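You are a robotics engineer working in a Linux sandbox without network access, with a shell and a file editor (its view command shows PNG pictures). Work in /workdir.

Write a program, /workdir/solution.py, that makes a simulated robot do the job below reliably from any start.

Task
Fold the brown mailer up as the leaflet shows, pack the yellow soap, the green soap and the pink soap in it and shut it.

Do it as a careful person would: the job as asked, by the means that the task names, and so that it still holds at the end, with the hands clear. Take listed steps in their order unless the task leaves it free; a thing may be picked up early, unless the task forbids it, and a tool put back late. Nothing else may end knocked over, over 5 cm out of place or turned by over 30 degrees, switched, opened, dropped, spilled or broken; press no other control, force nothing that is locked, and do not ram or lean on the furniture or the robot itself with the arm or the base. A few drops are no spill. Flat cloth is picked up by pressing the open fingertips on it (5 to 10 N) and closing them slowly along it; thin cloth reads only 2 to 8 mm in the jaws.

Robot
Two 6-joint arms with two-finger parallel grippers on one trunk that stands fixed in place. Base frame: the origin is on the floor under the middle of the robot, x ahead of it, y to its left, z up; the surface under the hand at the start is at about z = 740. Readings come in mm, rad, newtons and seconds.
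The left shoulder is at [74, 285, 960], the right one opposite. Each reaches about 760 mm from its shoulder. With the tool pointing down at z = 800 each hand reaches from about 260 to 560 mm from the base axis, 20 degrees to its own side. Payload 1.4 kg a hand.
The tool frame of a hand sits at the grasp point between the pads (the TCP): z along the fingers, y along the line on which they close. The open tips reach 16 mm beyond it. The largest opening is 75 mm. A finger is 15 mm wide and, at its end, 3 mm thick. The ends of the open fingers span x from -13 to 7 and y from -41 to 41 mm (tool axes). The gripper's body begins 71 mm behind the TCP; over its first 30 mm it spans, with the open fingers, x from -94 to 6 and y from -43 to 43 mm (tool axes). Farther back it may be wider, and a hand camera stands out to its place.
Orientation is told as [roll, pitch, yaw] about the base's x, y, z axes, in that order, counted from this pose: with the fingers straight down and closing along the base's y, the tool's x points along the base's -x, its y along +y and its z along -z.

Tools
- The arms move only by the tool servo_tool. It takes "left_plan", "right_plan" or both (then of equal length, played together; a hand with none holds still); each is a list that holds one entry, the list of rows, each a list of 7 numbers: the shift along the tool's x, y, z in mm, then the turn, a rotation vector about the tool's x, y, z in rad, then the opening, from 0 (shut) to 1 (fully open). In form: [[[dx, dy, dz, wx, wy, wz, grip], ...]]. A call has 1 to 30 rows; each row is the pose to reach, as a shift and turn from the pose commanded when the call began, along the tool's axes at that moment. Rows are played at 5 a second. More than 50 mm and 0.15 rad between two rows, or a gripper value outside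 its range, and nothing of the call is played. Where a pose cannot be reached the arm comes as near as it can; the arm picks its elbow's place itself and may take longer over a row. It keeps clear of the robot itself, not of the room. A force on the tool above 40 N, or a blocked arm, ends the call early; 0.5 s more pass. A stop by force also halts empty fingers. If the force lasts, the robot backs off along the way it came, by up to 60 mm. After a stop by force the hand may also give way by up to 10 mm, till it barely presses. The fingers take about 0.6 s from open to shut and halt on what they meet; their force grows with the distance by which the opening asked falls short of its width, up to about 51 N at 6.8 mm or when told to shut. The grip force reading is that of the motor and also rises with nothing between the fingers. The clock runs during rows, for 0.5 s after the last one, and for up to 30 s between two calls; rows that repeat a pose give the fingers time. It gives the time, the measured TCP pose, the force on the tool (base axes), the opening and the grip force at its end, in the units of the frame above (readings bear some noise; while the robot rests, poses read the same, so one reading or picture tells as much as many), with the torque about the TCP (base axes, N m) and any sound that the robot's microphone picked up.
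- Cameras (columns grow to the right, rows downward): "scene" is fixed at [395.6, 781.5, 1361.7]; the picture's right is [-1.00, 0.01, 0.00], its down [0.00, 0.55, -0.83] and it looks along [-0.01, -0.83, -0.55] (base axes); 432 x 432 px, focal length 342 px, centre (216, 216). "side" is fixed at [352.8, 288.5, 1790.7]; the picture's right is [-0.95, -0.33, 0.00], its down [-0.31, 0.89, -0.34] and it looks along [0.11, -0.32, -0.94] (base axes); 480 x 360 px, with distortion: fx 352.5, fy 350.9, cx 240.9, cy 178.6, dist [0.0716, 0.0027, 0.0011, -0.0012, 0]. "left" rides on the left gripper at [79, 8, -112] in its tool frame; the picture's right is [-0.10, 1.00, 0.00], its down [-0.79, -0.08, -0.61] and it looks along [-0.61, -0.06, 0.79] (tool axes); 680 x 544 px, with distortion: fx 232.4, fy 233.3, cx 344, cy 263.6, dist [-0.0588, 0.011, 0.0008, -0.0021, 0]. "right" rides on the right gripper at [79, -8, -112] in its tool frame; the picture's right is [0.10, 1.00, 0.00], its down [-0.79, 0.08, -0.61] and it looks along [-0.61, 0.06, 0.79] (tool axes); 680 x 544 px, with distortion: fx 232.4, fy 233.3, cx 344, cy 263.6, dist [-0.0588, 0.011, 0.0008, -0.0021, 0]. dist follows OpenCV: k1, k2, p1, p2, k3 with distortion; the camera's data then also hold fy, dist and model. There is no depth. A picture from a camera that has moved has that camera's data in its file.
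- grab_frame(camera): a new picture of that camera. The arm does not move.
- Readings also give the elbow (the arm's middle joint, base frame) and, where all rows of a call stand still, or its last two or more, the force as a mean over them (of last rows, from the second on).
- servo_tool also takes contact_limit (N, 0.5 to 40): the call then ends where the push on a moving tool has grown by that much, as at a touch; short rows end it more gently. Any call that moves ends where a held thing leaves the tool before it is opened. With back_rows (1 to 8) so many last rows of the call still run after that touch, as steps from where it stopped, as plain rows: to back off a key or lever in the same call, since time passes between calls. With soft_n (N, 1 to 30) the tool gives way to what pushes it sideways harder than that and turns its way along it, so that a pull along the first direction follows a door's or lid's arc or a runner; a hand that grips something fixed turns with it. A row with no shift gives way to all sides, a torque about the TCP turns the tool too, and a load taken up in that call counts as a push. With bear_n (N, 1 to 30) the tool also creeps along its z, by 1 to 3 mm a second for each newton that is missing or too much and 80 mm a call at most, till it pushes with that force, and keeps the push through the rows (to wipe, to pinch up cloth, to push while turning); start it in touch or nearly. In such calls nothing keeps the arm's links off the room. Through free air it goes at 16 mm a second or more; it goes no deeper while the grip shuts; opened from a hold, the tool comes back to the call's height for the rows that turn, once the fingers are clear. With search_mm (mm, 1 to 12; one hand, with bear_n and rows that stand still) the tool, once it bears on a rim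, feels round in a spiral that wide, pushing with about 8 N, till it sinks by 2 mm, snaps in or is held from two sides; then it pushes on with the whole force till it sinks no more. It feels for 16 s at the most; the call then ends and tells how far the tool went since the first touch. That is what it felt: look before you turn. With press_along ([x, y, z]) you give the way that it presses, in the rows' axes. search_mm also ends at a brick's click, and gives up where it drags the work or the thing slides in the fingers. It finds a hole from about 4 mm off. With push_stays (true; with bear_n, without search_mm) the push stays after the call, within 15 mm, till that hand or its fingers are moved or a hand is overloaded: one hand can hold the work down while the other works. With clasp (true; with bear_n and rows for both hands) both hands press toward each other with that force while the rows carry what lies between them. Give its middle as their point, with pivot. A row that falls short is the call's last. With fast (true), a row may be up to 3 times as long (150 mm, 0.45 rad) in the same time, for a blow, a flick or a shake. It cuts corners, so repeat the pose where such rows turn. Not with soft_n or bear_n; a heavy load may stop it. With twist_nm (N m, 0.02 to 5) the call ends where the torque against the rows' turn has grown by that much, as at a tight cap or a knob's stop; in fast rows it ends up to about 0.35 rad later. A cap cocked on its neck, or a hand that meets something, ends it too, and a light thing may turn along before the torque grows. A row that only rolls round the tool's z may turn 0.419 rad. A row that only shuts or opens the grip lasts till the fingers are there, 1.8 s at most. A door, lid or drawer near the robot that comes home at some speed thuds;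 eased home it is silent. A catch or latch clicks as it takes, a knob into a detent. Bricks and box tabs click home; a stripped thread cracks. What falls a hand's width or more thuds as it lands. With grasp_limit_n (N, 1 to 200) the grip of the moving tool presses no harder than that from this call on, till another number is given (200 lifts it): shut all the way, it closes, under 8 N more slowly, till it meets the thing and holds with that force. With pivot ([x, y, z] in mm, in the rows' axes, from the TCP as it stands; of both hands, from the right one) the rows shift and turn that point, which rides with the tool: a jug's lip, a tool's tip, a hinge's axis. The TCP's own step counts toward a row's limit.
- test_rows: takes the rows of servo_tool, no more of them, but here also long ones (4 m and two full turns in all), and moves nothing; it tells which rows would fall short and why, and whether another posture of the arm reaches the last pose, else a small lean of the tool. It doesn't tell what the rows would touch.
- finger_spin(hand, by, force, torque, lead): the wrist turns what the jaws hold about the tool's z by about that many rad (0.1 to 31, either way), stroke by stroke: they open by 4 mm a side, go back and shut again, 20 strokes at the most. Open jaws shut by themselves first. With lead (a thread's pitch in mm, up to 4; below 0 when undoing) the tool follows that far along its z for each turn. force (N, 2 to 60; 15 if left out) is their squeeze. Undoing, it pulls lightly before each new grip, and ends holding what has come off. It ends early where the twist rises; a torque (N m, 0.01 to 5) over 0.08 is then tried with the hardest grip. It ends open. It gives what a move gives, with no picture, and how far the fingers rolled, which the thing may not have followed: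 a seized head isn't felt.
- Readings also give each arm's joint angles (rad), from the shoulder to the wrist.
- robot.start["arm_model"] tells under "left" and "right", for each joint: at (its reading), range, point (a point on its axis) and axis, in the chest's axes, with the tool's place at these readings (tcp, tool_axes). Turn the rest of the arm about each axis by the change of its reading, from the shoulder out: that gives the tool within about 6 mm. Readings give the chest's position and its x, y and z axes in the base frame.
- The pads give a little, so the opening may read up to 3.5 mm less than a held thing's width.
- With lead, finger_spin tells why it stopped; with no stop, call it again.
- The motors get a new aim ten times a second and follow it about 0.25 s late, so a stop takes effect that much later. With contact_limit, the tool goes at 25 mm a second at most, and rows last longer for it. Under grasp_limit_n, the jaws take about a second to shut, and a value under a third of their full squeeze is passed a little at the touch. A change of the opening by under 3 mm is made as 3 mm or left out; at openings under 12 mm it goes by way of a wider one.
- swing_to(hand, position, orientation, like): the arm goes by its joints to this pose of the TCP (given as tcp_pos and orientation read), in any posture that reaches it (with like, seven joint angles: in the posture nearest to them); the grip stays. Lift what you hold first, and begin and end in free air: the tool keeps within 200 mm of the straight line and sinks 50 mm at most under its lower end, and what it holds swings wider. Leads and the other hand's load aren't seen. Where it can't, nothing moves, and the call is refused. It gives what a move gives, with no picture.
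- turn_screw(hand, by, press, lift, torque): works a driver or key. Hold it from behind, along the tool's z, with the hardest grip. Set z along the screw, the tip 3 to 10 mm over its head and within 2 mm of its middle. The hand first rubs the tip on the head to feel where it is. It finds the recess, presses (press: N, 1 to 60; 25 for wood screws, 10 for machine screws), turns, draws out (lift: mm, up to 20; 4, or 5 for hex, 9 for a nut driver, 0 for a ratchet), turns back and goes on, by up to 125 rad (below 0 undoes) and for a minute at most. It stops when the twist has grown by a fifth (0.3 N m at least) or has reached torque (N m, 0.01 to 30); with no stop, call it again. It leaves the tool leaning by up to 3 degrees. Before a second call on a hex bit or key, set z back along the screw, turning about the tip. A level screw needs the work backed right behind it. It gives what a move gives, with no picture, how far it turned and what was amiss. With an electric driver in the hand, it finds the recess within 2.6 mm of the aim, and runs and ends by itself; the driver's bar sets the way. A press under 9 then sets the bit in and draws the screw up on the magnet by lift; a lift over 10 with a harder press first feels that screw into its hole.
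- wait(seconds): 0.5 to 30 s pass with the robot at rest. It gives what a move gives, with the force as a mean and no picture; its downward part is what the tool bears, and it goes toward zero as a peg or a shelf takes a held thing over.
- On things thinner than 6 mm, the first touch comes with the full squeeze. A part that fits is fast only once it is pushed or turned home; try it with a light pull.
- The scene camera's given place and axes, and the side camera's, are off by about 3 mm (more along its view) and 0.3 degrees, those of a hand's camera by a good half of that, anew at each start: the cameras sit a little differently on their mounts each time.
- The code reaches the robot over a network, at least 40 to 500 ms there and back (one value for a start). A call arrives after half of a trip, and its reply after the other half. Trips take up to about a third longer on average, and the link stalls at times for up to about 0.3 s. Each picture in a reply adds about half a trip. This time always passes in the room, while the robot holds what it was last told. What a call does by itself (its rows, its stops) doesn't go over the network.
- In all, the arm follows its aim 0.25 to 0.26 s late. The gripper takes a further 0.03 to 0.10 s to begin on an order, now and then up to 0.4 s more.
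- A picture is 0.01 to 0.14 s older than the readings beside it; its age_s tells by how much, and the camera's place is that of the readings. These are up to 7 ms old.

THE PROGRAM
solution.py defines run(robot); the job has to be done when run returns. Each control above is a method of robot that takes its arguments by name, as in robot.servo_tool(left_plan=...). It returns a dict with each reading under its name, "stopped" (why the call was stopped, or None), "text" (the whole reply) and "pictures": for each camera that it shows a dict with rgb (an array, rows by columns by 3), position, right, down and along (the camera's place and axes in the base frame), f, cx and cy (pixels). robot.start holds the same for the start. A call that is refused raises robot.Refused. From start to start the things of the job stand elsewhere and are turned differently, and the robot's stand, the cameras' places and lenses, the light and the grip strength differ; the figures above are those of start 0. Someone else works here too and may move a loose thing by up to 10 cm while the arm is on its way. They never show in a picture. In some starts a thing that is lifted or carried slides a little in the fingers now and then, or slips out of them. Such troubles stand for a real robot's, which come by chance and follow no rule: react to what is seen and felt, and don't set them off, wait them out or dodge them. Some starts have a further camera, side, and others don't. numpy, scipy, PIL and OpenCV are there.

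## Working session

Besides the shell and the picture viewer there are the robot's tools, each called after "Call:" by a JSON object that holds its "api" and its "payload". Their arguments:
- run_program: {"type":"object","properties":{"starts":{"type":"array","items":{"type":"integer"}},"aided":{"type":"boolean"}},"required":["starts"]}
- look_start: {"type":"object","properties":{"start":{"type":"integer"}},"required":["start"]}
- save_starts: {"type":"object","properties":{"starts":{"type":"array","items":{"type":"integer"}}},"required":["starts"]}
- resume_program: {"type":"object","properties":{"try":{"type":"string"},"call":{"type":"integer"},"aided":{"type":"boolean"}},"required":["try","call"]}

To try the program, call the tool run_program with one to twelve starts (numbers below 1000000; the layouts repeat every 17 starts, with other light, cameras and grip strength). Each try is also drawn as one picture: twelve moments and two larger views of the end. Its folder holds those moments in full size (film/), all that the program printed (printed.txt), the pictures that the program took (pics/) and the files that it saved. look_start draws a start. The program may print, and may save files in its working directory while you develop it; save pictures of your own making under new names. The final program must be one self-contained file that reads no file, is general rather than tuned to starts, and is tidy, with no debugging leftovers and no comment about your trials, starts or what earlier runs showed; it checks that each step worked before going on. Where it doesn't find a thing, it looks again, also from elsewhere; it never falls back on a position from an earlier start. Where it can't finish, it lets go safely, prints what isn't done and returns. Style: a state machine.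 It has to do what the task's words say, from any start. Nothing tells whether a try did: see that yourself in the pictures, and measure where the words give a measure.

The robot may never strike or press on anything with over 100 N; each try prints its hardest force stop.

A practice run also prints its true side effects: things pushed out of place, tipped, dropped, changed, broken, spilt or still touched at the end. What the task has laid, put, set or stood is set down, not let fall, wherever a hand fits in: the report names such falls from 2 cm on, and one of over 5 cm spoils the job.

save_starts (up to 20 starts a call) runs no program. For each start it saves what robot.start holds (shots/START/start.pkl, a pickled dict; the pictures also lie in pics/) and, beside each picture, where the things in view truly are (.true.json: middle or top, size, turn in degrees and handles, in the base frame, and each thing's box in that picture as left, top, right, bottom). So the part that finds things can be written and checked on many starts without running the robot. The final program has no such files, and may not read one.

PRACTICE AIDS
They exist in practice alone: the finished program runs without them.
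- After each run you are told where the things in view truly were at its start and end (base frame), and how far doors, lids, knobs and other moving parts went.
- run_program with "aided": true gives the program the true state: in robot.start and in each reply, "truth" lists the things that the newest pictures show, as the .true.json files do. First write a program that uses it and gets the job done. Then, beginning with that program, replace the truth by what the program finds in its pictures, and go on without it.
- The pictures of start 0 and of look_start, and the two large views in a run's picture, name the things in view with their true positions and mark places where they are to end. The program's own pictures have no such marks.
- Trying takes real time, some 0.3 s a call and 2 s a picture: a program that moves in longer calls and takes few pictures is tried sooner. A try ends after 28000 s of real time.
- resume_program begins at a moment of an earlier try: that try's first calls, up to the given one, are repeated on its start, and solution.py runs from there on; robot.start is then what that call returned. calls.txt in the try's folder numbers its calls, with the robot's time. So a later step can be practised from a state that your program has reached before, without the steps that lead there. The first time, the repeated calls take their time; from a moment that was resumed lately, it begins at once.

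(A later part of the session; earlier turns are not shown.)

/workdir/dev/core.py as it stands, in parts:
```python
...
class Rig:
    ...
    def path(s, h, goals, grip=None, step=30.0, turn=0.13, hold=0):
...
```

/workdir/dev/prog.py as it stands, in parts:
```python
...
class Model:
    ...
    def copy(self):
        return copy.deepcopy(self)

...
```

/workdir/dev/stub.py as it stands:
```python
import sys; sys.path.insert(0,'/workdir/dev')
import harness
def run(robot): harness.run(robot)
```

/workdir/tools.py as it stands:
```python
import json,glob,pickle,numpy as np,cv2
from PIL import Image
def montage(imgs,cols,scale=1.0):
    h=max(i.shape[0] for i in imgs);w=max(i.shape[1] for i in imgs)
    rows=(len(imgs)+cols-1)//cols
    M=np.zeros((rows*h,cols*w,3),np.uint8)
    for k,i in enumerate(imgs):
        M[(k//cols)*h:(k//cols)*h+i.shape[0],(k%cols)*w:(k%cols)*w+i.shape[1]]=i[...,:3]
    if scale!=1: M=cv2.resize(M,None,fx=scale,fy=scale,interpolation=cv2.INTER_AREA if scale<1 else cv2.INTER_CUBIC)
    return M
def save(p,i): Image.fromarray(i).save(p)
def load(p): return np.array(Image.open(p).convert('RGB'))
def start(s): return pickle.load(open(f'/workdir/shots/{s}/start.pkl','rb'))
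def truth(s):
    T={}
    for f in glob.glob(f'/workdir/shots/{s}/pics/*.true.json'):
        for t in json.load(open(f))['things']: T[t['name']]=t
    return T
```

```bash
cd /workdir && cat src/p4_motion.py
```

```text
# ------------------------------------------------------------------------------------------ motion

MOST_ROWS = 30


class Trouble(Exception):
    """A step did not go as planned."""


def cut_up(starts, paths, step, angle):
    """The hands' paths of (pose, opening) in rows of at most this step and angle, keeping pace with each other."""
    rows, last = {side: [] for side in paths}, dict(starts)
    for i in range(max(map(len, paths.values()))):
        goals = {side: path[min(i, len(path) - 1)] for side, path in paths.items()}
        spans = [np.divide(apart(last[side][0], T), (step, angle)) for side, (T, _) in goals.items()]
        count = max(1, int(np.ceil(np.max(spans) - 1e-6)))
        for side, (T, grip) in goals.items():
            start, old_grip = last[side]
            rows[side] += [(on_the_way(side, start, T, t), old_grip + t * (grip - old_grip))
                           for t in np.arange(1, count + 1) / count]
        last = goals
    return rows


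class Arms:
    """Moves the arms through poses as they are read, ahead of the friction in their joints."""

    def __init__(self, robot):
        self.robot, self.reply, self.heard = robot, robot.start, ''
        self.goal = {side: self.reading(side) for side in BOTH}
        self.sent = dict(self.goal)  # the goal with the allowance for friction
        self.grip = {side: min(self.width(side), WIDEST) for side in BOTH}
        self.lag = {side: np.zeros(6) for side in BOTH}
        self.adrift = set(BOTH)  # hands whose commanded pose is only roughly known

    def reading(self, side):
        name = SIDE_NAME[side]
        R = Rotation.from_euler('xyz', self.reply[name + '_orientation']).as_matrix()
        return pose(R @ TOOL_DOWN, self.reply[name + '_tcp_pos'])

    def width(self, side):
        return self.reply[SIDE_NAME[side] + '_gripper_width']

    def call(self, name, **arguments):
        self.reply = getattr(self.robot, name)(**arguments)
        self.heard += self.reply['text']

    def wait(self, seconds):
        self.call('wait', seconds=seconds)

    def swing(self, side, T):
        """Goes to a pose by the joints, which also makes the commanded pose known again."""
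        self.call('swing_to', hand=SIDE_NAME[side], position=T[:3, 3].tolist(),
                  orientation=Rotation.from_matrix(T[:3, :3] @ TOOL_DOWN).as_euler('xyz').tolist(),
                  like=np.insert(arm_angles(side, T)[0], 2, 0).tolist())
        self.goal[side] = self.sent[side] = self.reading(side) if self.reply['stopped'] else T
        if not self.reply['stopped']:
            self.adrift.discard(side)

    def settle(self, side):
        """Takes stock of a hand that rests in free air."""
        if apart(self.goal[side], self.reading(side))[0] > 8:
            self.adrift.add(side)
        self.goal[side] = self.reading(side)
        if side in self.adrift:
            self.sent[side] = arm_bent(side, self.goal[side], self.lag[side])
        self.lag[side] = arm_angles(side, self.sent[side])[0] - arm_angles(side, self.goal[side])[0]

    def ahead(self, side, rows):
        """The rows with each joint commanded ahead by as much as it will trail."""
        last = arm_angles(side, self.goal[side])[0]
        for T, grip in rows:
            q = arm_angles(side, T)[0]
            share = np.minimum(1, np.abs(q - last) / rad(0.15))
            self.lag[side] += share * (np.sign(q - last) * JOINT_LAG - self.lag[side])
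            last = q
            yield within_reach(side, arm_bent(side, T, self.lag[side])), grip

    def play(self, rows, **options):
        """Plays each hand's rows of (pose, opening) in one call. Returns how many were played, and what was amiss."""
        plans = {}
        for side, part in rows.items():
            steps = [(inv(self.sent[side]) @ T, np.clip(grip / WIDEST, 0, 1)) for T, grip in part]
            plans[SIDE_NAME[side] + '_plan'] = [[np.r_[T[:3, 3], logr(T[:3, :3]), grip].tolist() for T, grip in steps]]
        self.call('servo_tool', **plans, **options)
        stopped, amiss = self.reply['stopped'] or '', None
        short = re.search(r'(\w+) hand out of reach.* short by (\S+) mm and (\S+) rad', self.reply['text'])
        last = re.search(r'row (\d+)', stopped or (short[0] if short else ''))
        done = int(last[1]) if last else MOST_ROWS
        for side, part in rows.items():
            self.sent[side], self.grip[side] = part[:done][-1]
        for side, name in SIDE_NAME.items():
            if stopped or short and short[1] == name:
                self.sent[side] = self.reading(side)
                self.adrift.add(side)
        if any(f'({SIDE_NAME[side]} hand): the held thing left' in stopped and self.grip[side] > 0 for side in BOTH):
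            return done, None  # open fingers lose nothing
        if short and (float(short[2]) > 3 or float(short[3]) > 0.07):
            amiss = short[0]
        return done, stopped or amiss

    def follow(self, paths, step, **options):
        """Plays each hand's path of (pose, opening). Returns why it ended early, or None."""
        rows = cut_up({side: (self.goal[side], self.grip[side]) for side in paths}, paths, step, min(7.5, step / 2.2))
        rows = {side: list(self.ahead(side, rows[side])) for side in paths}
        while any(rows.values()):
            rows = cut_up({side: (self.sent[side], self.grip[side]) for side in paths}, rows, 49, 8.4)
            done, amiss = self.play({side: part[:MOST_ROWS] for side, part in rows.items()}, **options)
            if amiss:
                self.goal |= {side: self.reading(side) for side in paths}
                return amiss
            rows = {side: part[done:] for side, part in rows.items()}
        self.goal |= {side: path[-1][0] for side, path in paths.items()}
        return None


TIP = vec(1.5, 0, 18)  # the end of the shut fingers, in the tool's frame
Way = namedtuple('Way', 'pose grip force point place', defaults=(None, None, TIP, None))
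Way.__doc__ = """A pose for the right hand in the mailer's frame (or in that of `place`); the left hand mirrors it.

On the way there the opening goes to `grip`, and the tool's `point` comes to push with `force`.
"""
Load = namedtuple('Load', 'corners lean origin')
Load.__doc__ = "A soap in a hand: its corners in the tool's frame, the lean of the grip, and where it lay."


def mirrored(side, T):
    return np.diag([side, 1, 1, 1]) @ T @ np.diag([1, side, 1, 1])


def each(sides):
    return sides if isinstance(sides, tuple) else (sides,)


class Hands:
    """Moves the hands in the mailer's frame, and keeps the model up to date from their cameras."""

    def __init__(self, robot):
        self.robot, self.arms = robot, Arms(robot)
        self.model = Model(on_table(*HOME))
        self.mount = {side: nominal_mount(side) for side in BOTH}
        self.meant = dict(self.arms.goal)  # the goals without what is added for pushing
        self.load = {}
        self.pinching = set()

    def true_pose(self, side):
        return self.model.truly(side, self.arms.reading(side))

    def real(self, side):
        """Where the hand is, as a pose for a Way."""
        return mirrored(side, inv(self.model.place) @ self.true_pose(side))

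    def held(self, side):
        """Where the hand was last sent, as a pose for a Way."""
        return mirrored(side, inv(self.model.place) @ self.model.truly(side, self.meant[side]))

    def for_arm(self, side, way):
        """A Way's pose as the arm will read it, without and with what is added for pushing."""
        place = self.model.place if way.place is None else way.place
        T = self.model.as_read(side, place @ mirrored(side, way.pose))
        if way.force is None:
            return T, T
        force = place[:3, :3] @ (way.force * vec(side, 1, 1))
        return T, arm_bent(side, T, arm_give(side, T, force, way.point * vec(1, side, 1)))

    def move(self, sides, *ways, grip=None, step=45, hold=0, may_stop=False, **options):
        """Takes one hand or both through Ways or plain poses, or through what a function gives for each side.

        The opening goes to `grip` at once, rows are at most `step` mm long, and the last one is played
        `hold` more times. An early end raises Trouble, unless it is a stop and `may_stop` is set.
        """
        paths, meant = {}, {}
        for side in each(sides):
            opening = self.arms.grip[side] = self.arms.grip[side] if grip is None else grip
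            paths[side] = []
            for way in ways[0](side) if callable(ways[0]) else ways:
                way = way if isinstance(way, Way) else Way(way)
                opening = opening if way.grip is None else min(way.grip, WIDEST)
                meant[side], goal = self.for_arm(side, way)
                paths[side].append((goal, opening))
            paths[side] += paths[side][-1:] * hold
        ended = self.arms.follow(paths, step, **options)
        for side in paths:
            self.model.hand_moved(side, 0.04 + np.dot(apart(self.meant[side], meant[side]), (1 / 400, 1 / 60)))
            self.meant[side] = self.arms.goal[side] if ended else meant[side]
        if ended and not (may_stop and self.arms.reply['stopped']):
            raise Trouble(ended)
        self.check_pinches()

    def jaws(self, sides, grip, **options):
        """Changes the opening where the hands are."""
        for side in each(sides):
            self.arms.grip[side] = grip
        self.arms.follow({side: [(self.arms.goal[side], grip)] for side in each(sides)}, 45, **options)

    def pinch(self, sides):
        """Shuts the fingers on card."""
        self.jaws(sides, 0)
        self.pinching.update(each(sides))
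        self.check_pinches()

    def check_pinches(self):
        self.pinching = {side for side in self.pinching if self.arms.grip[side] == 0}
        if any(self.arms.width(side) < 0.8 for side in self.pinching):
            raise Trouble('the card is not in the fingers')

    def let_go(self, sides, grip=30, distance=50):
        self.jaws(sides, grip)
        self.move(sides, lambda side: [backed(self.real(side), distance)])

    def view_of(self, picture, side=None):
        """A picture as a View in which the grippers, and a soap in them, are marked."""
        view = View(picture, side)
        if side:
            view.reading, view.mount = self.arms.reading(side), self.mount[side]
            self.model.aim(view)
        for hand in BOTH:
            parts = hand_parts(self.arms.width(hand))[:-1 if hand == side else None]
            parts += [self.load[hand].corners] if hand in self.load else []
            view.hide([apply(self.true_pose(hand), part) for part in parts])
        return view

    def picture(self, camera):
        return self.robot.grab_frame(camera=camera)['pictures'][camera]

    def snap(self, side):
        return self.view_of(self.picture(SIDE_NAME[side]), side)

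    def look(self, sides, slid=3, tipped=0.5, free=True, least=0.25, farthest=40):
        """Fits the model to new pictures; `slid` and `tipped` tell how far the mailer may have moved."""
        self.arms.wait(0.5)
        for side in each(sides) if free else ():
            self.arms.settle(side)
            self.meant[side] = self.arms.goal[side]
        views = [self.snap(side) for side in each(sides)]
        self.model.loosen(slid, tipped)
        best = self.model.updated(views)
        doubted = [view.side for view in views if best.agreement[view.side] < 0.5 or best.strain > 60]
        if doubted:
            best = likeliest(best, [self.model.moved(views), *(best.strayed(views, side) for side in doubted)], 30)
        if min(best.agreement.values()) < max(least, 0.38):
            best = likeliest(best, [self.model.refound(views)], 70)
        if min(best.agreement.values()) < least:
            raise Trouble('the mailer is not as expected')
        if apart(best.place, self.model.place)[0] > farthest:
            raise Trouble('the mailer has moved')
        self.model = best
        return views
```

```bash
cd /workdir && cat src/p5_poses.py; cat dev/o.sh; cat build.sh; ls dev; for r in 1053 1054 1055 1056 1057 1058; do echo "--- $r"; grep -v '^  ' runs/125_start$r/printed.txt | cut -c1-200 | tail -25; done
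```

```text
# ------------------------------------------------------------------------------------------- poses
# All are for the right hand, in the mailer's frame: x is outward, y away from the robot, z up.

HOME = 388.0, 0.0  # where both arms reach all round the mailer
CARRY = 30  # how high a soap is carried over the mat
FLOOR_EDGE = vec(98.3, 0, -HALF)
BACK_CREASE = vec(0, WALL_Y, 0)


def from_front(point, inward=0, away=0, at=TIP):
    """Fingers down and closing along x, the camera on the robot's side; the tips lean inward and away."""
    R = turn(EY, inward) @ turn(EX, away)
    return tool(vec(*point), R @ -EZ, R @ -EY, at)


def from_side(point, inward=0, away=0, at=TIP):
    """Fingers down and closing along y, the camera on the outer side; the tips lean inward and away."""
    R = turn(EX, away) @ turn(EY, inward)
    return tool(vec(*point), R @ -EZ, R @ EX, at)


READY = from_front((160, -25, 170), 28, 8)
LOOKOUTS = [shifted(READY, *shift) for shift in ((0, 0, 30), (50, -40, 50), (-20, 40, 40), (70, 30, 20))]


def at_back_ear(out, z, lean, push=0, lift=0):
    """The outer fingertip at a back ear, `out` from the middle, pushing outward and upward."""
    pad = vec(1.5, -15, 18)
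    return Way(from_front((out, 76, z), lean, at=pad), 30, vec(push, 0, lift), pad)


def at_front_wall(out, z, lean, push=0, lift=0, grip=30):
    """The same at the front wall."""
    pad = vec(5.5, grip / 2, 17.5)
    return Way(from_side((32, -out, z), np.interp(out, (35, 65), (30, 20)), lean, pad), grip, vec(0, -push, lift), pad)


def on_back_ear(angle, away, out, along):
    """A grip on a standing back ear while the back wall is at this angle."""
    return from_front(apply(about(BACK_CREASE, EX, angle), (EAR_X, WALL_Y + along, out)), 0, away)


def on_front_wall(angle, clear=0):
    reach = 39 + clear
    return from_side((65 + clear * sin(22), -WALL_Y - reach * cos(angle), reach * sin(angle)), 22, 90 - angle)


def at_front_ear(angle, force=0, z=38):
    """The shut fingers' side against the outer face of a standing front ear."""
    along, inward = vec(cos(angle), sin(angle), 0), vec(-sin(angle), cos(angle), 0)
    corner = vec(-5.5, np.interp(angle, (60, 110), (14, -5.3)), 0)
    return Way(from_front(vec(EAR_X, -WALL_Y, z) + 33 * along - HALF * inward - corner), force=force * inward)


def roller(spot, inward=0, away=28, grip=0, y=-8):
    """The inner fingertip at (x, z), where it rolls a side wall."""
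    return Way(from_front((spot[0], y, spot[1]), inward, away, (1.5, grip / 2, 17)), grip)


def under_strip(outer, top, inner, along):
    """The place (x, z) on the outer face of the inner wall when a side strip's creases have these angles."""
    a, b, c = np.cumsum((outer, top, inner))
    return vec(98.3 + 63 * cos(a) + 6.8 * cos(b) + along * cos(c) + 2.5 * sin(c),
               63 * sin(a) + 6.8 * sin(b) + along * sin(c) - 2.5 * cos(c))


OVER_WALL = roller(under_strip(90, 25, 62, 40), 27, grip=60)


def behind_wall(angle, out=0, up=0):
    """The outer fingertip behind an outer wall at this angle, and the inner one above the curled strip."""
    lean = np.interp(angle, (70, 85), (45, 35))
    outer = vec(98.3 + 50 * cos(angle) + 3 * sin(angle) + out, 50 * sin(angle) - 3 * cos(angle) + up)
    return roller(outer + WIDEST * vec(-cos(lean), sin(lean)), lean, 20, WIDEST)


def on_soap(away, z=0, y=0):
    """A grip across a soap, in the soap's frame."""
    return from_front((0, y - 13 * away / 27, 2 + z), 0, away, (6.5, 0, 16.5))


def lid_frame(lid):
    """Axes on the lid's crease: z along the lid, y out of its printed face."""
    return pose(turn(EX, lid), (0, WALL_Y, WALL_HEIGHT))


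def tuck_frame(lid, tuck):
    return lid_frame(lid) @ pose(turn(EX, tuck), (0, 0, LID_LENGTH))


def on_wing(wing, lid=0):
    return lid_frame(lid) @ pose(turn(EZ, -wing), (86.5, 0, 0)) @ from_side((27, 0, 58), 48)


def on_tuck(lid, tuck):
    return tuck_frame(lid, tuck) @ from_side((50, 0, 26), 45)


def across(a, b, z, at):
    """The Way that has one fingertip at a and the other at b, with the fingers about along z."""
    y = unit(b - a)
    z = unit(z - (z @ y) * y)
    return Way(tool((a + b) / 2, z, np.cross(y, z), at), norm(b - a))


def round_wing(lid, tuck, x, out, along, clear):
    """The outer fingertip beside a wing, the inner one `clear` above the tuck."""
    outer, inner = apply(lid_frame(lid), (x, -out, along)), apply(tuck_frame(lid, tuck), (x - 33, HALF + clear, 17))
    return across(outer, inner, vec(-0.6, sin(0.6 * lid + 5), -cos(0.6 * lid + 5)), (2, 0, 16.5))


def on_lid(lid, along, x=0, clear=0):
    return apply(lid_frame(lid), (x, HALF + clear, along))


def poke(point, inward, away):
    """The shut fingertips at a point."""
    return Way(from_side(point, inward, away, (4, 0, 17.5)), 0)


def fork(y, z, away, grip, press=0):
    """The front fingertip at (y, z), where it draws the tuck in; the other one may press on the lid."""
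    return Way(from_side((4, y, z), 25, away, (5, grip / 2, 16.5)), grip, -press * vec(0, 0.4, 1))


#!/bin/bash
# usage: o.sh RUN_START CALL STEPS [TRACE...]  (RUN_START '-' for a whole try)
python3 - "$@" <<'PY'
import sys,json
r,c,n,*t=sys.argv[1:]
o=dict(steps=int(n),fail=[x for x in t if ':' in x],trace=[x for x in t if x.isupper() and x[0]!='-' and ':' not in x],stop=[x[1:] for x in t if x[0]=='-'],halt=0 if 'nohalt' in t else 1)
if r!='-': o['resume']=f'/workdir/runs/{r}/s{int(c):03d}.pkl'
for x in t:
    if x.startswith('chaos'): o['chaos']=x[6:].upper().split(',') if x[6:] else 1
    if x=='drops': o['drops']=1
    if x.startswith('exp'): o['exp']=x
json.dump(o,open('/workdir/dev/opts.json','w'))
PY
/workdir/build.sh
#!/bin/bash
# joins the parts; "final" writes the self-contained solution.py, anything else keeps the development stub
cd /workdir; cat src/p[0-9]*.py > dev/prog.py
if [ "$1" = final ]; then cp dev/prog.py solution.py; else cp dev/stub.py solution.py; fi
__pycache__
clear.pkl
core.py
cp.py
dbg.py
dry.py
dry2.py
dry3.py
ed.py
errs.pkl
exp.py
exp2.py
exp3.py
exp4.py
exp_home.py
harness.py
job.py
lab.py
last.sh
lid.sh
log.txt
model.py
o.sh
ops.py
opts.json
outline.py
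pics.py
plan.py
prog.py
refit.py
see.py
show.py
solution_123.py
st_a.pkl
st_b.pkl
st_c.pkl
st_d.pkl
st_e.pkl
st_f.pkl
st_g.pkl
st_h.pkl
st_i.pkl
st_j.pkl
st_k.pkl
st_l.pkl
st_m.pkl
st_n.pkl
st_o.pkl
st_p.pkl
st_q.pkl
st_r.pkl
st_s.pkl
st_t.pkl
st_u.pkl
st_v.pkl
stub.py
sum.sh
t1.py
t10.py
t11.py
t12.py
t13.py
t14.py
t15.py
t16.py
t17.py
t18.py
t19.py
t2.py
t20.py
t21.py
t22.py
t23.py
t3.py
t4.py
t5.py
t6.py
t7.py
t8.py
t9.py
track.py
u1.py
u10.py
u11.py
u12.py
u13.py
u14.py
u15.py
u16.py
u2.py
u3.py
u4.py
u5.py
u6.py
u7.py
u8.py
u9.py
verify.py
vs.py
w1.py
w2.py
w3.py
w4.py
w5.py
zoom.py
--- 1053
Trouble in PACK: DROPPED
Trouble in PACK: DROPPED
Trouble in PACK: DROPPED
Not done: packing the pink soap, shutting the lid.
--- 1054
Trouble in PACK: DROPPED
Trouble in PACK: stopped in row 10 (right hand): the held thing left the tool; the commanded pose is now the measured one
Trouble in PACK: stopped in row 6 (right hand): the held thing left the tool; the commanded pose is now the measured one
The mailer is folded, packed and shut.
--- 1055
Trouble in PACK: DROPPED
Trouble in PACK: the yellow soap is not where it was
Not done: packing the yellow soap, packing the green soap, packing the pink soap, shutting the lid.
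--- 1056
Trouble in PACK: DROPPED
Trouble in PACK: DROPPED
Trouble in PACK: stopped in row 2 (right hand): the force on the tool passed its limit at 49 N (the readings are from after the stop); the commanded pose is now the measured one
Trouble in PACK: stopped in row 2 (right hand): the force on the tool passed its limit at 52 N (the readings are from after the stop); the commanded pose is now the measured one
Trouble in PACK: stopped in row 2 (right hand): the force on the tool passed its limit at 47 N (the readings are from after the stop); the commanded pose is now the measured one
Not done: packing the green soap, packing the pink soap, shutting the lid.
--- 1057
Trouble in PACK: DROPPED
Not done: packing the yellow soap, packing the green soap, packing the pink soap, shutting the lid.
--- 1058
Trouble in PACK: DROPPED
Trouble in PACK: DROPPED
Trouble in PACK: the green soap is not where it was
Trouble in PACK: the green soap is not where it was
Trouble in PACK: the green soap is not where it was
Not done: packing the green soap, packing the pink soap, shutting the lid.
```

```bash
cd /workdir && cat dev/harness.py; cat dev/pics.py; ls runs/125_start1057 | head -30; ls runs/125_start1057/pics | tail -20; tail -30 runs/125_start1057/log.txt | cut -c1-220
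```

```text
"""Development wrapper: logs, dumps and resumes."""
import sys,os,pickle,json,time,traceback; sys.path[:0]=['/workdir/dev']
import numpy as np, prog
from prog import *
from PIL import Image
np.set_printoptions(precision=1,suppress=True,linewidth=200)
TN={'front wall':'front','back wall':'back','lid':'lid','tuck flap':'tuck'}
for s_,k_ in (('left',-1),('right',1)):
    for a_,b_ in (('front ear','front_ear'),('back ear','back_ear'),('lid wing','wing'),('outer wall','outer'),('wall top','top'),('inner wall','inner')): TN[s_+' '+a_]=(b_,k_)
def short(k): return k if isinstance(k,str) else {'front_ear':'fe','back_ear':'be','wing':'w','outer':'o','top':'t','inner':'i'}[k[0]]+'LR'[k[1]>0]
def log(*a):
    with open('log.txt','a') as f: print(*a,file=f)
def overlay(v,m):
    m.aim(v); im=np.clip(v.colour,0,255).astype(np.uint8); e=find_edges(v,m.frames,m.shown,3)
    for p,g in zip(e.pixel,(e.weight*(abs(e.offset)<=1.5)).max(1,initial=0)): im[int(round(p[1])),int(round(p[0]))]=(0,255,0) if g>.3 else (255,0,0)
    return im
class Spy:
    def __init__(s,robot): s.r=robot; s.start=robot.start; s.Refused=robot.Refused; s.n=0; s.truth={}; s.true={}
    def __getattr__(s,name):
        def f(**k):
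            s.n+=1; r=getattr(s.r,name)(**k)
            if 'truth' in r:
                s.truth={t['name'].replace('brown mailer ',''):t for t in r['truth']}
                s.true={TN[n]:t['now'] for n,t in s.truth.items() if n in TN}
            for line in r['text'].split('\n'):
                if not line.startswith(('stops so','left_','right_','time_s','chest','taken','left joints allow','right joints allow')) or 'short' in line: log('     >',s.n,line[:190])
            return r
        return f
class Dev(Job):
    nv=0; fuse=-1; opts={}; mv=Counter()
    def ts(s,all=False):
        R=s.robot; m=R.truth.get('brown mailer'); out=''
        if m: out=f"box({m['centre'][0]:.0f},{m['centre'][1]:.0f},{m['yaw']:.0f})"+(f" tilt{m['tilt']}" if m['tilt'] else '')
        for n in INDEX:
            e=s.model.angle(n); t=R.true.get(n)
            if n=='floor': out+=f' floor~{e:.0f}'*int(abs(e)>1); continue
            if t is None:
                if not R.true and abs(e)>3 and n not in s.model.locked: out+=f' {short(n)}~{e:.0f}'
            elif abs(e-t)>(7 if n in s.model.locked else 4): out+=f' {short(n)}={t:.0f}~{e:.0f}'
            elif n not in s.model.locked and abs(t)>3 and (all or abs(t-s.told.get(n,0))>3): out+=f' {short(n)}={t:.0f}'
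            if t is not None: s.told[n]=t
        return out
    def snap(s,side):
        pic=s.picture(SIDE_NAME[side]); v=s.view_of(pic,side); v.pic=pic; s.shots.append(v); return v
    def look(s,sides,**k):
        s.shots=[]; before=s.model.copy(); goal=dict(s.arms.goal)
        try: return super().look(sides,**k)
        finally:
            m=s.model; txt=''
            for v in s.shots:
                Image.fromarray(overlay(v,m)).save(f'v{s.nv:03d}.jpg',quality=92); h=v.side
                pickle.dump(dict(pic=v.pic,side=h,reading=v.reading,mount=v.mount,hidden=np.packbits(v.hidden),before=before,after=m,k=k,true=s.robot.true,box=s.robot.truth.get('brown mailer')),open(f'd{s.nv:03d}.pkl','wb'))
                jump=np.linalg.norm(apply(inv(m.place)@m.truly(h,v.reading),TIP)-apply(inv(before.place)@before.truly(h,v.reading),TIP))
                txt+=f" v{s.nv} {'LR'[h>0]}{apply(s.real(h),TIP).round().astype(int)} lag{np.linalg.norm(v.reading[:3,3]-goal[h][:3,3]):.0f} jump{jump:.0f}"; s.nv+=1
            log(f'  {sys._getframe(1).f_code.co_name[:14]}',txt,'ag'+'/'.join(f'{a*100:.0f}' for a in m.agreement.values())+f' st{m.strain:.0f}',s.ts(sys._getframe(1).f_code.co_name=='survey'))
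    def move(s,sides,*w,**k):
        if s.opts.get('drops') and sys._getframe(1).f_code.co_name=='pack' and k.get('step')==30 and s.tries[State.PACK,s.lifted]==1:
            t=np.random.default_rng().uniform(0.05,0.85); T=between(w[1],w[2],t); log(f'  DROP {s.lifted} at X={apply(T,TIP)[0]:.0f}')
            super().move(sides,w[0],w[1],T,**k); s.jaws(sides,56); s.arms.wait(1); s.snap(sides); raise Trouble('DROPPED')
        try:
            super().move(sides,*w,**k)
            key=f'{s.state}:{sys._getframe(1).f_code.co_name}'; s.mv[key]+=1
            if f'{key}:{s.mv[key]}' in s.opts.get('fail',()): raise Trouble('INJECTED '+key)
            s.fuse-=1
            if s.fuse==0 and not key.endswith('survey'): raise Trouble('INJECTED')
        finally:
            if s.state in s.opts.get('trace',()):
                h=each(sides)[0]; v=s.snap(h); Image.fromarray(np.clip(v.colour,0,255).astype(np.uint8)).save(f'v{s.nv:03d}.jpg',quality=92); s.nv+=1; F=lambda h:(s.model.place[:3,:3].T@s.arms.reply[SIDE_NAME[h]+'_wrist_force']*(h,1,1)).round().astype(int)
                log(f'     L{sys._getframe(1).f_lineno} v{s.nv-1}',*[f"{'LR'[h>0]}{apply(s.real(h),TIP).round().astype(int)} F{F(h)} w{s.arms.width(h):.0f}" for h in each(sides)],s.truestr())
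    def jaws(s,h,g,**k):
        super().jaws(h,g,**k)
        if g==0: open('widths.txt','a').write(f"{s.state} {[s.arms.width(x) for x in each(h)]}\n")
    def rise(s,h,*a):
        if s.state in('BACK_EAR','PRESS_HOME'): open('widths.txt','a').write(f'EMPTY {min(s.arms.width(x) for x in each(h))}\n')
        super().rise(h,*a)
    def truestr(s):
        R=s.robot; m=R.truth.get('brown mailer'); out=f"box({m['centre'][0]:.0f},{m['centre'][1]:.0f},{m['yaw']:.0f})"+(f" tilt{m['tilt']}" if m['tilt'] else '') if m else ''
        for n,t in R.true.items():
            if abs(t-s.told.get(n,0))>2: out+=f' {short(n)}={t:.0f}'; s.told[n]=t
        return out
    def carry_out(s,state,subject):
        d={k:v for k,v in s.__dict__.items() if k not in ('robot','shots')}; R=s.robot; s.arms.robot=None; s.tries[(state,*subject)]-=1
        pickle.dump(d,open(f's{R.n:03d}.pkl','wb')); s.arms.robot=R; s.tries[(state,*subject)]+=1; s.state=state.name
        log(f"== {state.name} {subject} call {R.n} t={s.arms.reply['time_s']:.0f}")
        if s.opts.get('drops') and s.lifted and state.name in('PACK','FIND_SOAP','MOVE_SOAP','CREASE_WINGS'): log('  SOAPS',{n[0]:round(x) for n,x in s.packed.items()},*[f"{n[0]}{np.round(apply(inv(s.model.place),t['centre'])).astype(int)} yaw{t['yaw']:.0f} tilt{t.get('tilt')}" for n,t in R.truth.items() if n.endswith('soap')])
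        if state.name in s.opts.get('stop',()) or sum(s.tries.values())>s.n0+s.opts.get('steps',999): raise SystemExit
        n=dict(BACK_EAR=12,BACK_WALL=9,FRONT_WALL=13,FRONT_EAR=9,SIDE_WALL=17,PACK=8,CREASE_WINGS=7,CREASE_TUCK=5,WINGS_IN=9,TUCK_IN=14,PRESS_HOME=3,CENTRE=5,MOVE_SOAP=9).get(state.name)
        s.fuse=np.random.default_rng().integers(2,int(1.5*n)) if n and s.opts.get('chaos') and s.tries[(state,*subject)]==1 and (s.opts['chaos']==1 or state.name in s.opts['chaos']) else -1
        super().carry_out(state,subject)
    def note_trouble(s,state,trouble):
        log('  !! TROUBLE',repr(sys.exc_info()[1]),[f'{f.name}:{f.lineno}' for f in traceback.extract_tb(sys.exc_info()[2]) if f.filename.endswith('prog.py')][1:3])
        if s.opts.get('halt'): Image.fromarray(s.picture('scene')['rgb']).save(f'v{s.nv:03d}.jpg'); s.shots=[]; log('  ',s.truestr()); raise SystemExit
        super().note_trouble(state,trouble)
def run(robot):
    opts=json.load(open('/workdir/dev/opts.json')); R=Spy(robot); job=Dev.__new__(Dev); job.told={}; job.shots=[]; job.state=''
    if 'resume' in opts:
        job.__dict__.update(pickle.load(open(opts['resume'],'rb'))); job.robot=job.arms.robot=R; R.n=int(opts['resume'][-7:-4]); job.nv=0; job.told={}
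        R.start=dict(pictures=dict.fromkeys(job.cams))
    else: job.__init__(R); job.cams=list(robot.start['pictures'])
    if not hasattr(job.model,'rest'): job.model.note_rest()
    job.__dict__.setdefault('pinching',set()); job.__dict__.setdefault('lifted',None)
    if 'resume' in opts: job.tries=Counter(); job.troubled=getattr(job,'troubled',False)
    spot=prog.spot_soap
    def spy(view,name,place):
        g,f=spot(view,name,place); t=R.truth.get(name+' soap'); d=norm(g[:2,3]-t['centre'][:2]) if t else 999; who=sys._getframe(2).f_code.co_name+sys._getframe(3).f_code.co_name
        if (d>60 and f>.75) or (d<60 and f<.85 and ('see_soap' in who or in_mailer(place,g[:3,3]))): log(f'  ~ {name[0]}{f*100:.0f} off{d:.0f}'+('in' if in_mailer(place,g[:3,3]) else ''))
        return g,f
    prog.spot_soap=spy
    if 'fails' in opts: opts['fail']=opts['fails'].get(os.getcwd().split('start')[-1],opts['fails'].get(str(round(robot.start['right_tcp_pos'][0])),()))
    Dev.mv=Counter(); job.opts=opts; job.n0=sum(job.tries.values())
    try:
        if 'exp' in opts: __import__(opts['exp']).go(job)
        else: job.run(); log('END',job.decide())
    except SystemExit: log('stopped')
    except Exception: log(traceback.format_exc())
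import sys; sys.path.insert(0,'/workdir')
from tools import *
d='/workdir/runs/'+sys.argv[1]; ims=[]
for a in sys.argv[2:]:
    f=glob.glob(f'{d}/pics/{int(a):03d}_*.png')[0]; i=load(f); i=(i[:400,60:620] if i.shape[0]==544 else (i[16:416] if i.shape[0]==432 else i)).copy(); cv2.putText(i,f.split('/')[-1][:-4],(4,16),0,.6,(255,255,0),2); ims.append(i)
save('/workdir/tmp/m.png',montage(ims,min(3 if len(ims)!=4 else 2,len(ims))))
calls.txt
d000.pkl
d001.pkl
d002.pkl
d003.pkl
d004.pkl
d005.pkl
d006.pkl
d007.pkl
d008.pkl
d009.pkl
d010.pkl
d011.pkl
d012.pkl
d013.pkl
d014.pkl
d015.pkl
d016.pkl
d017.pkl
d018.pkl
d019.pkl
d020.pkl
d021.pkl
d022.pkl
d023.pkl
d024.pkl
d025.pkl
d026.pkl
d027.pkl
d028.pkl
409_scene.json
409_scene.png
410_side.json
410_side.png
412_right.json
412_right.png
415_left.json
415_left.png
418_right.json
418_right.png
421_left.json
421_left.png
424_right.json
424_right.png
428_left.json
428_left.png
432_right.json
432_right.png
433_left.json
433_left.png
  hold_side_wall  v57 L[ 91 -25  71] lag5 jump2 ag70 st4 box(386,-22,-88)
  raise_flat_str  v58 R[250  -5  43] lag4 jump4 ag68 st5 box(386,-24,-89)
  raise_flat_str  v59 R[167 -10  79] lag1 jump9 ag66 st5 box(387,-28,-88) tilt2 oR=65 tR=6 iR=6
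  roll_side_wall  v60 R[85 -8 61] lag3 jump4 ag75 st2 box(387,-25,-88) tilt1 oR=90 tR=68 iR=12
     > 230 stopped in row 8 (right hand): the force on the tool changed by as much as was asked; the commanded pose now lies on the row's line, as far along as the tool got
     > 234 stopped in row 2 (right hand): the held thing left the tool; the commanded pose is now the measured one
     > 236 heard: click
  survey  v61 R[159 -34 171] lag1 jump2 v62 L[162 -18 171] lag1 jump2 ag73/66 st2 box(388,-22,-88)
== MOVE_SOAP ['yellow'] call 244 t=388
     > 261 stopped in row 4 (left hand): the force on the tool changed by as much as was asked; the commanded pose now lies on the row's line, as far along as the tool got
  survey  v63 R[159 -31 172] lag1 jump1 v64 L[161 -17 169] lag2 jump1 ag73/68 st2 box(388,-22,-88)
== PACK ['yellow'] call 270 t=426
  SOAPS {} y[-313  -21    7] yaw-90 tilt0 g[ 346 -120    6] yaw-63 tilt0 p[363 -32   7] yaw-96 tilt0
  DROP yellow at X=103
  !! TROUBLE Trouble('DROPPED') ['pack:1932']
== RECOVER [] call 285 t=450
  survey  v65 R[160 -33 169] lag2 jump1 v66 L[161 -18 169] lag1 jump1 ag72/66 st1 box(388,-23,-88)
== FIND_SOAP ['yellow'] call 295 t=459
  SOAPS {} y[-151  -11    7] yaw40 tilt180 g[ 346 -121    7] yaw-63 tilt0 p[363 -33   7] yaw-96 tilt0
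  survey  v67 R[157 -33 172] lag1 jump2 v68 L[163 -18 171] lag1 jump1 ag72/68 st1 box(388,-23,-88)
== FIND_SOAP ['yellow'] call 319 t=508
  SOAPS {} y[-152  -11    7] yaw40 tilt180 g[ 346 -122    7] yaw-63 tilt0 p[363 -33   7] yaw-96 tilt0
  survey  v69 R[159 -34 172] lag2 jump1 v70 L[161 -17 172] lag1 jump1 ag72/66 st1 box(388,-23,-88)
== FIND_SOAP ['yellow'] call 343 t=554
  SOAPS {} y[-152  -12    7] yaw40 tilt180 g[ 345 -122    7] yaw-63 tilt0 p[362 -34   7] yaw-96 tilt0
  survey  v71 R[159 -33 171] lag1 jump1 v72 L[162 -17 172] lag1 jump1 ag72/67 st1 box(388,-23,-88)
== FIND_SOAP ['yellow'] call 367 t=599
  SOAPS {} y[-153  -12    7] yaw40 tilt180 g[ 345 -122    7] yaw-63 tilt0 p[362 -33   7] yaw-96 tilt0
  survey  v73 R[161 -31 171] lag2 jump1 v74 L[161 -16 170] lag1 jump1 ag71/68 st1 box(388,-23,-88)
END (<State.FIND_SOAP: 'find_soap'>, 'yellow')
```

```bash
cd /workdir && ls runs/125_start1057/pics | grep png | tail -42 | tr '\n' ' '; python3 dev/pics.py 125_start1057 285 294 296 297 302 433
```

```text
332_right.png 333_left.png 334_scene.png 335_side.png 337_right.png 340_left.png 343_right.png 346_left.png 350_right.png 353_left.png 357_right.png 358_left.png 359_scene.png 360_side.png 362_right.png 365_left.png 368_right.png 371_left.png 375_right.png 378_left.png 382_right.png 383_left.png 384_scene.png 385_side.png 387_right.png 390_left.png 393_right.png 396_left.png 400_right.png 403_left.png 407_right.png 408_left.png 409_scene.png 410_side.png 412_right.png 415_left.png 418_right.png 421_left.png 424_right.png 428_left.png 432_right.png 433_left.png Traceback (most recent call last):
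  File "/workdir/dev/pics.py", line 5, in <module>
    f=glob.glob(f'{d}/pics/{int(a):03d}_*.png')[0]; i=load(f); i=(i[:400,60:620] if i.shape[0]==544 else (i[16:416] if i.shape[0]==432 else i)).copy(); cv2.putText(i,f.split('/')[-1][:-4],(4,16),0,.6,(255,255,0),2); ims.append(i)
      ~~~~~~~~~~~~~~~~~~~~~~~~~~~~~~~~~~~~~~~~~^^^
IndexError: list index out of range
```

View /workdir/tmp/m.png

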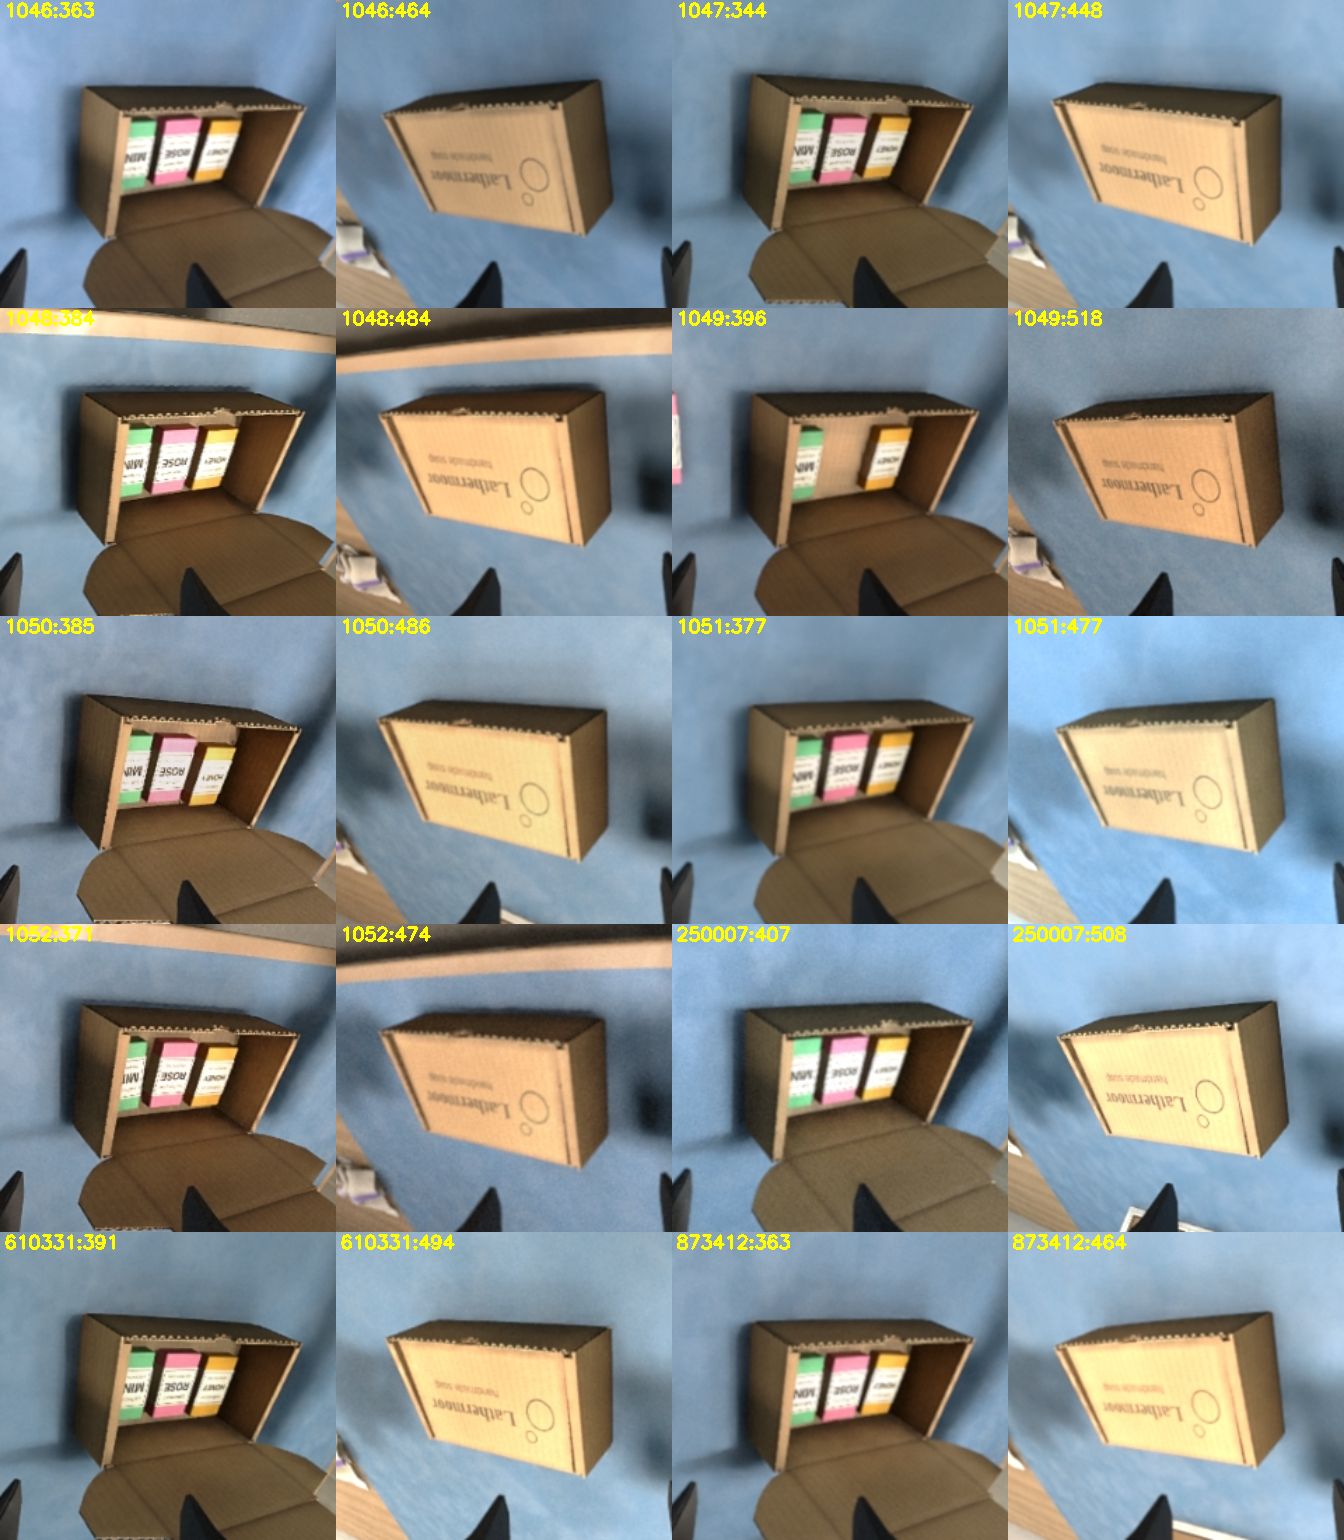

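```bash
cd /workdir && ls runs/124_start1049/pics | grep png | tail -32 | tr '\n' ' '; cat runs/124_start1049/printed.txt | cut -c1-200; python3 - <<'E'
import sys; sys.path.insert(0,'/workdir')
from tools import *
L=[('125_start1057',333),('125_start1057',340),('125_start1057',346),('125_start1057',353),('125_start1057',334),('125_start1057',335)]
ims=[]
for r,a in L:
    f=glob.glob(f'/workdir/runs/{r}/pics/{a:03d}_*.png')[0]; i=load(f); i=(i[:400,60:620] if i.shape[0]==544 else (i[16:416] if i.shape[0]==432 else i)).copy(); cv2.putText(i,f.split('/')[-1][:-4],(4,16),0,.6,(255,255,0),2); ims.append(i)
save('/workdir/tmp/m.png',montage(ims,3))
E
```

```text
403_right.png 406_right.png 411_right.png 418_right.png 419_left.png 422_right.png 423_left.png 436_right.png 437_left.png 440_right.png 441_left.png 451_right.png 452_left.png 455_right.png 457_left.png 460_right.png 461_left.png 466_right.png 474_right.png 475_left.png 480_left.png 484_right.png 488_right.png 491_right.png 494_right.png 497_right.png 500_right.png 507_right.png 508_left.png 512_right.png 517_right.png 518_left.png Trouble in PACK: stopped in row 3 (left hand): the held thing left the tool; the commanded pose is now the measured one
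Trouble in PACK: stopped in row 10 (right hand): the held thing left the tool; the commanded pose is now the measured one
The mailer is folded, packed and shut.
```

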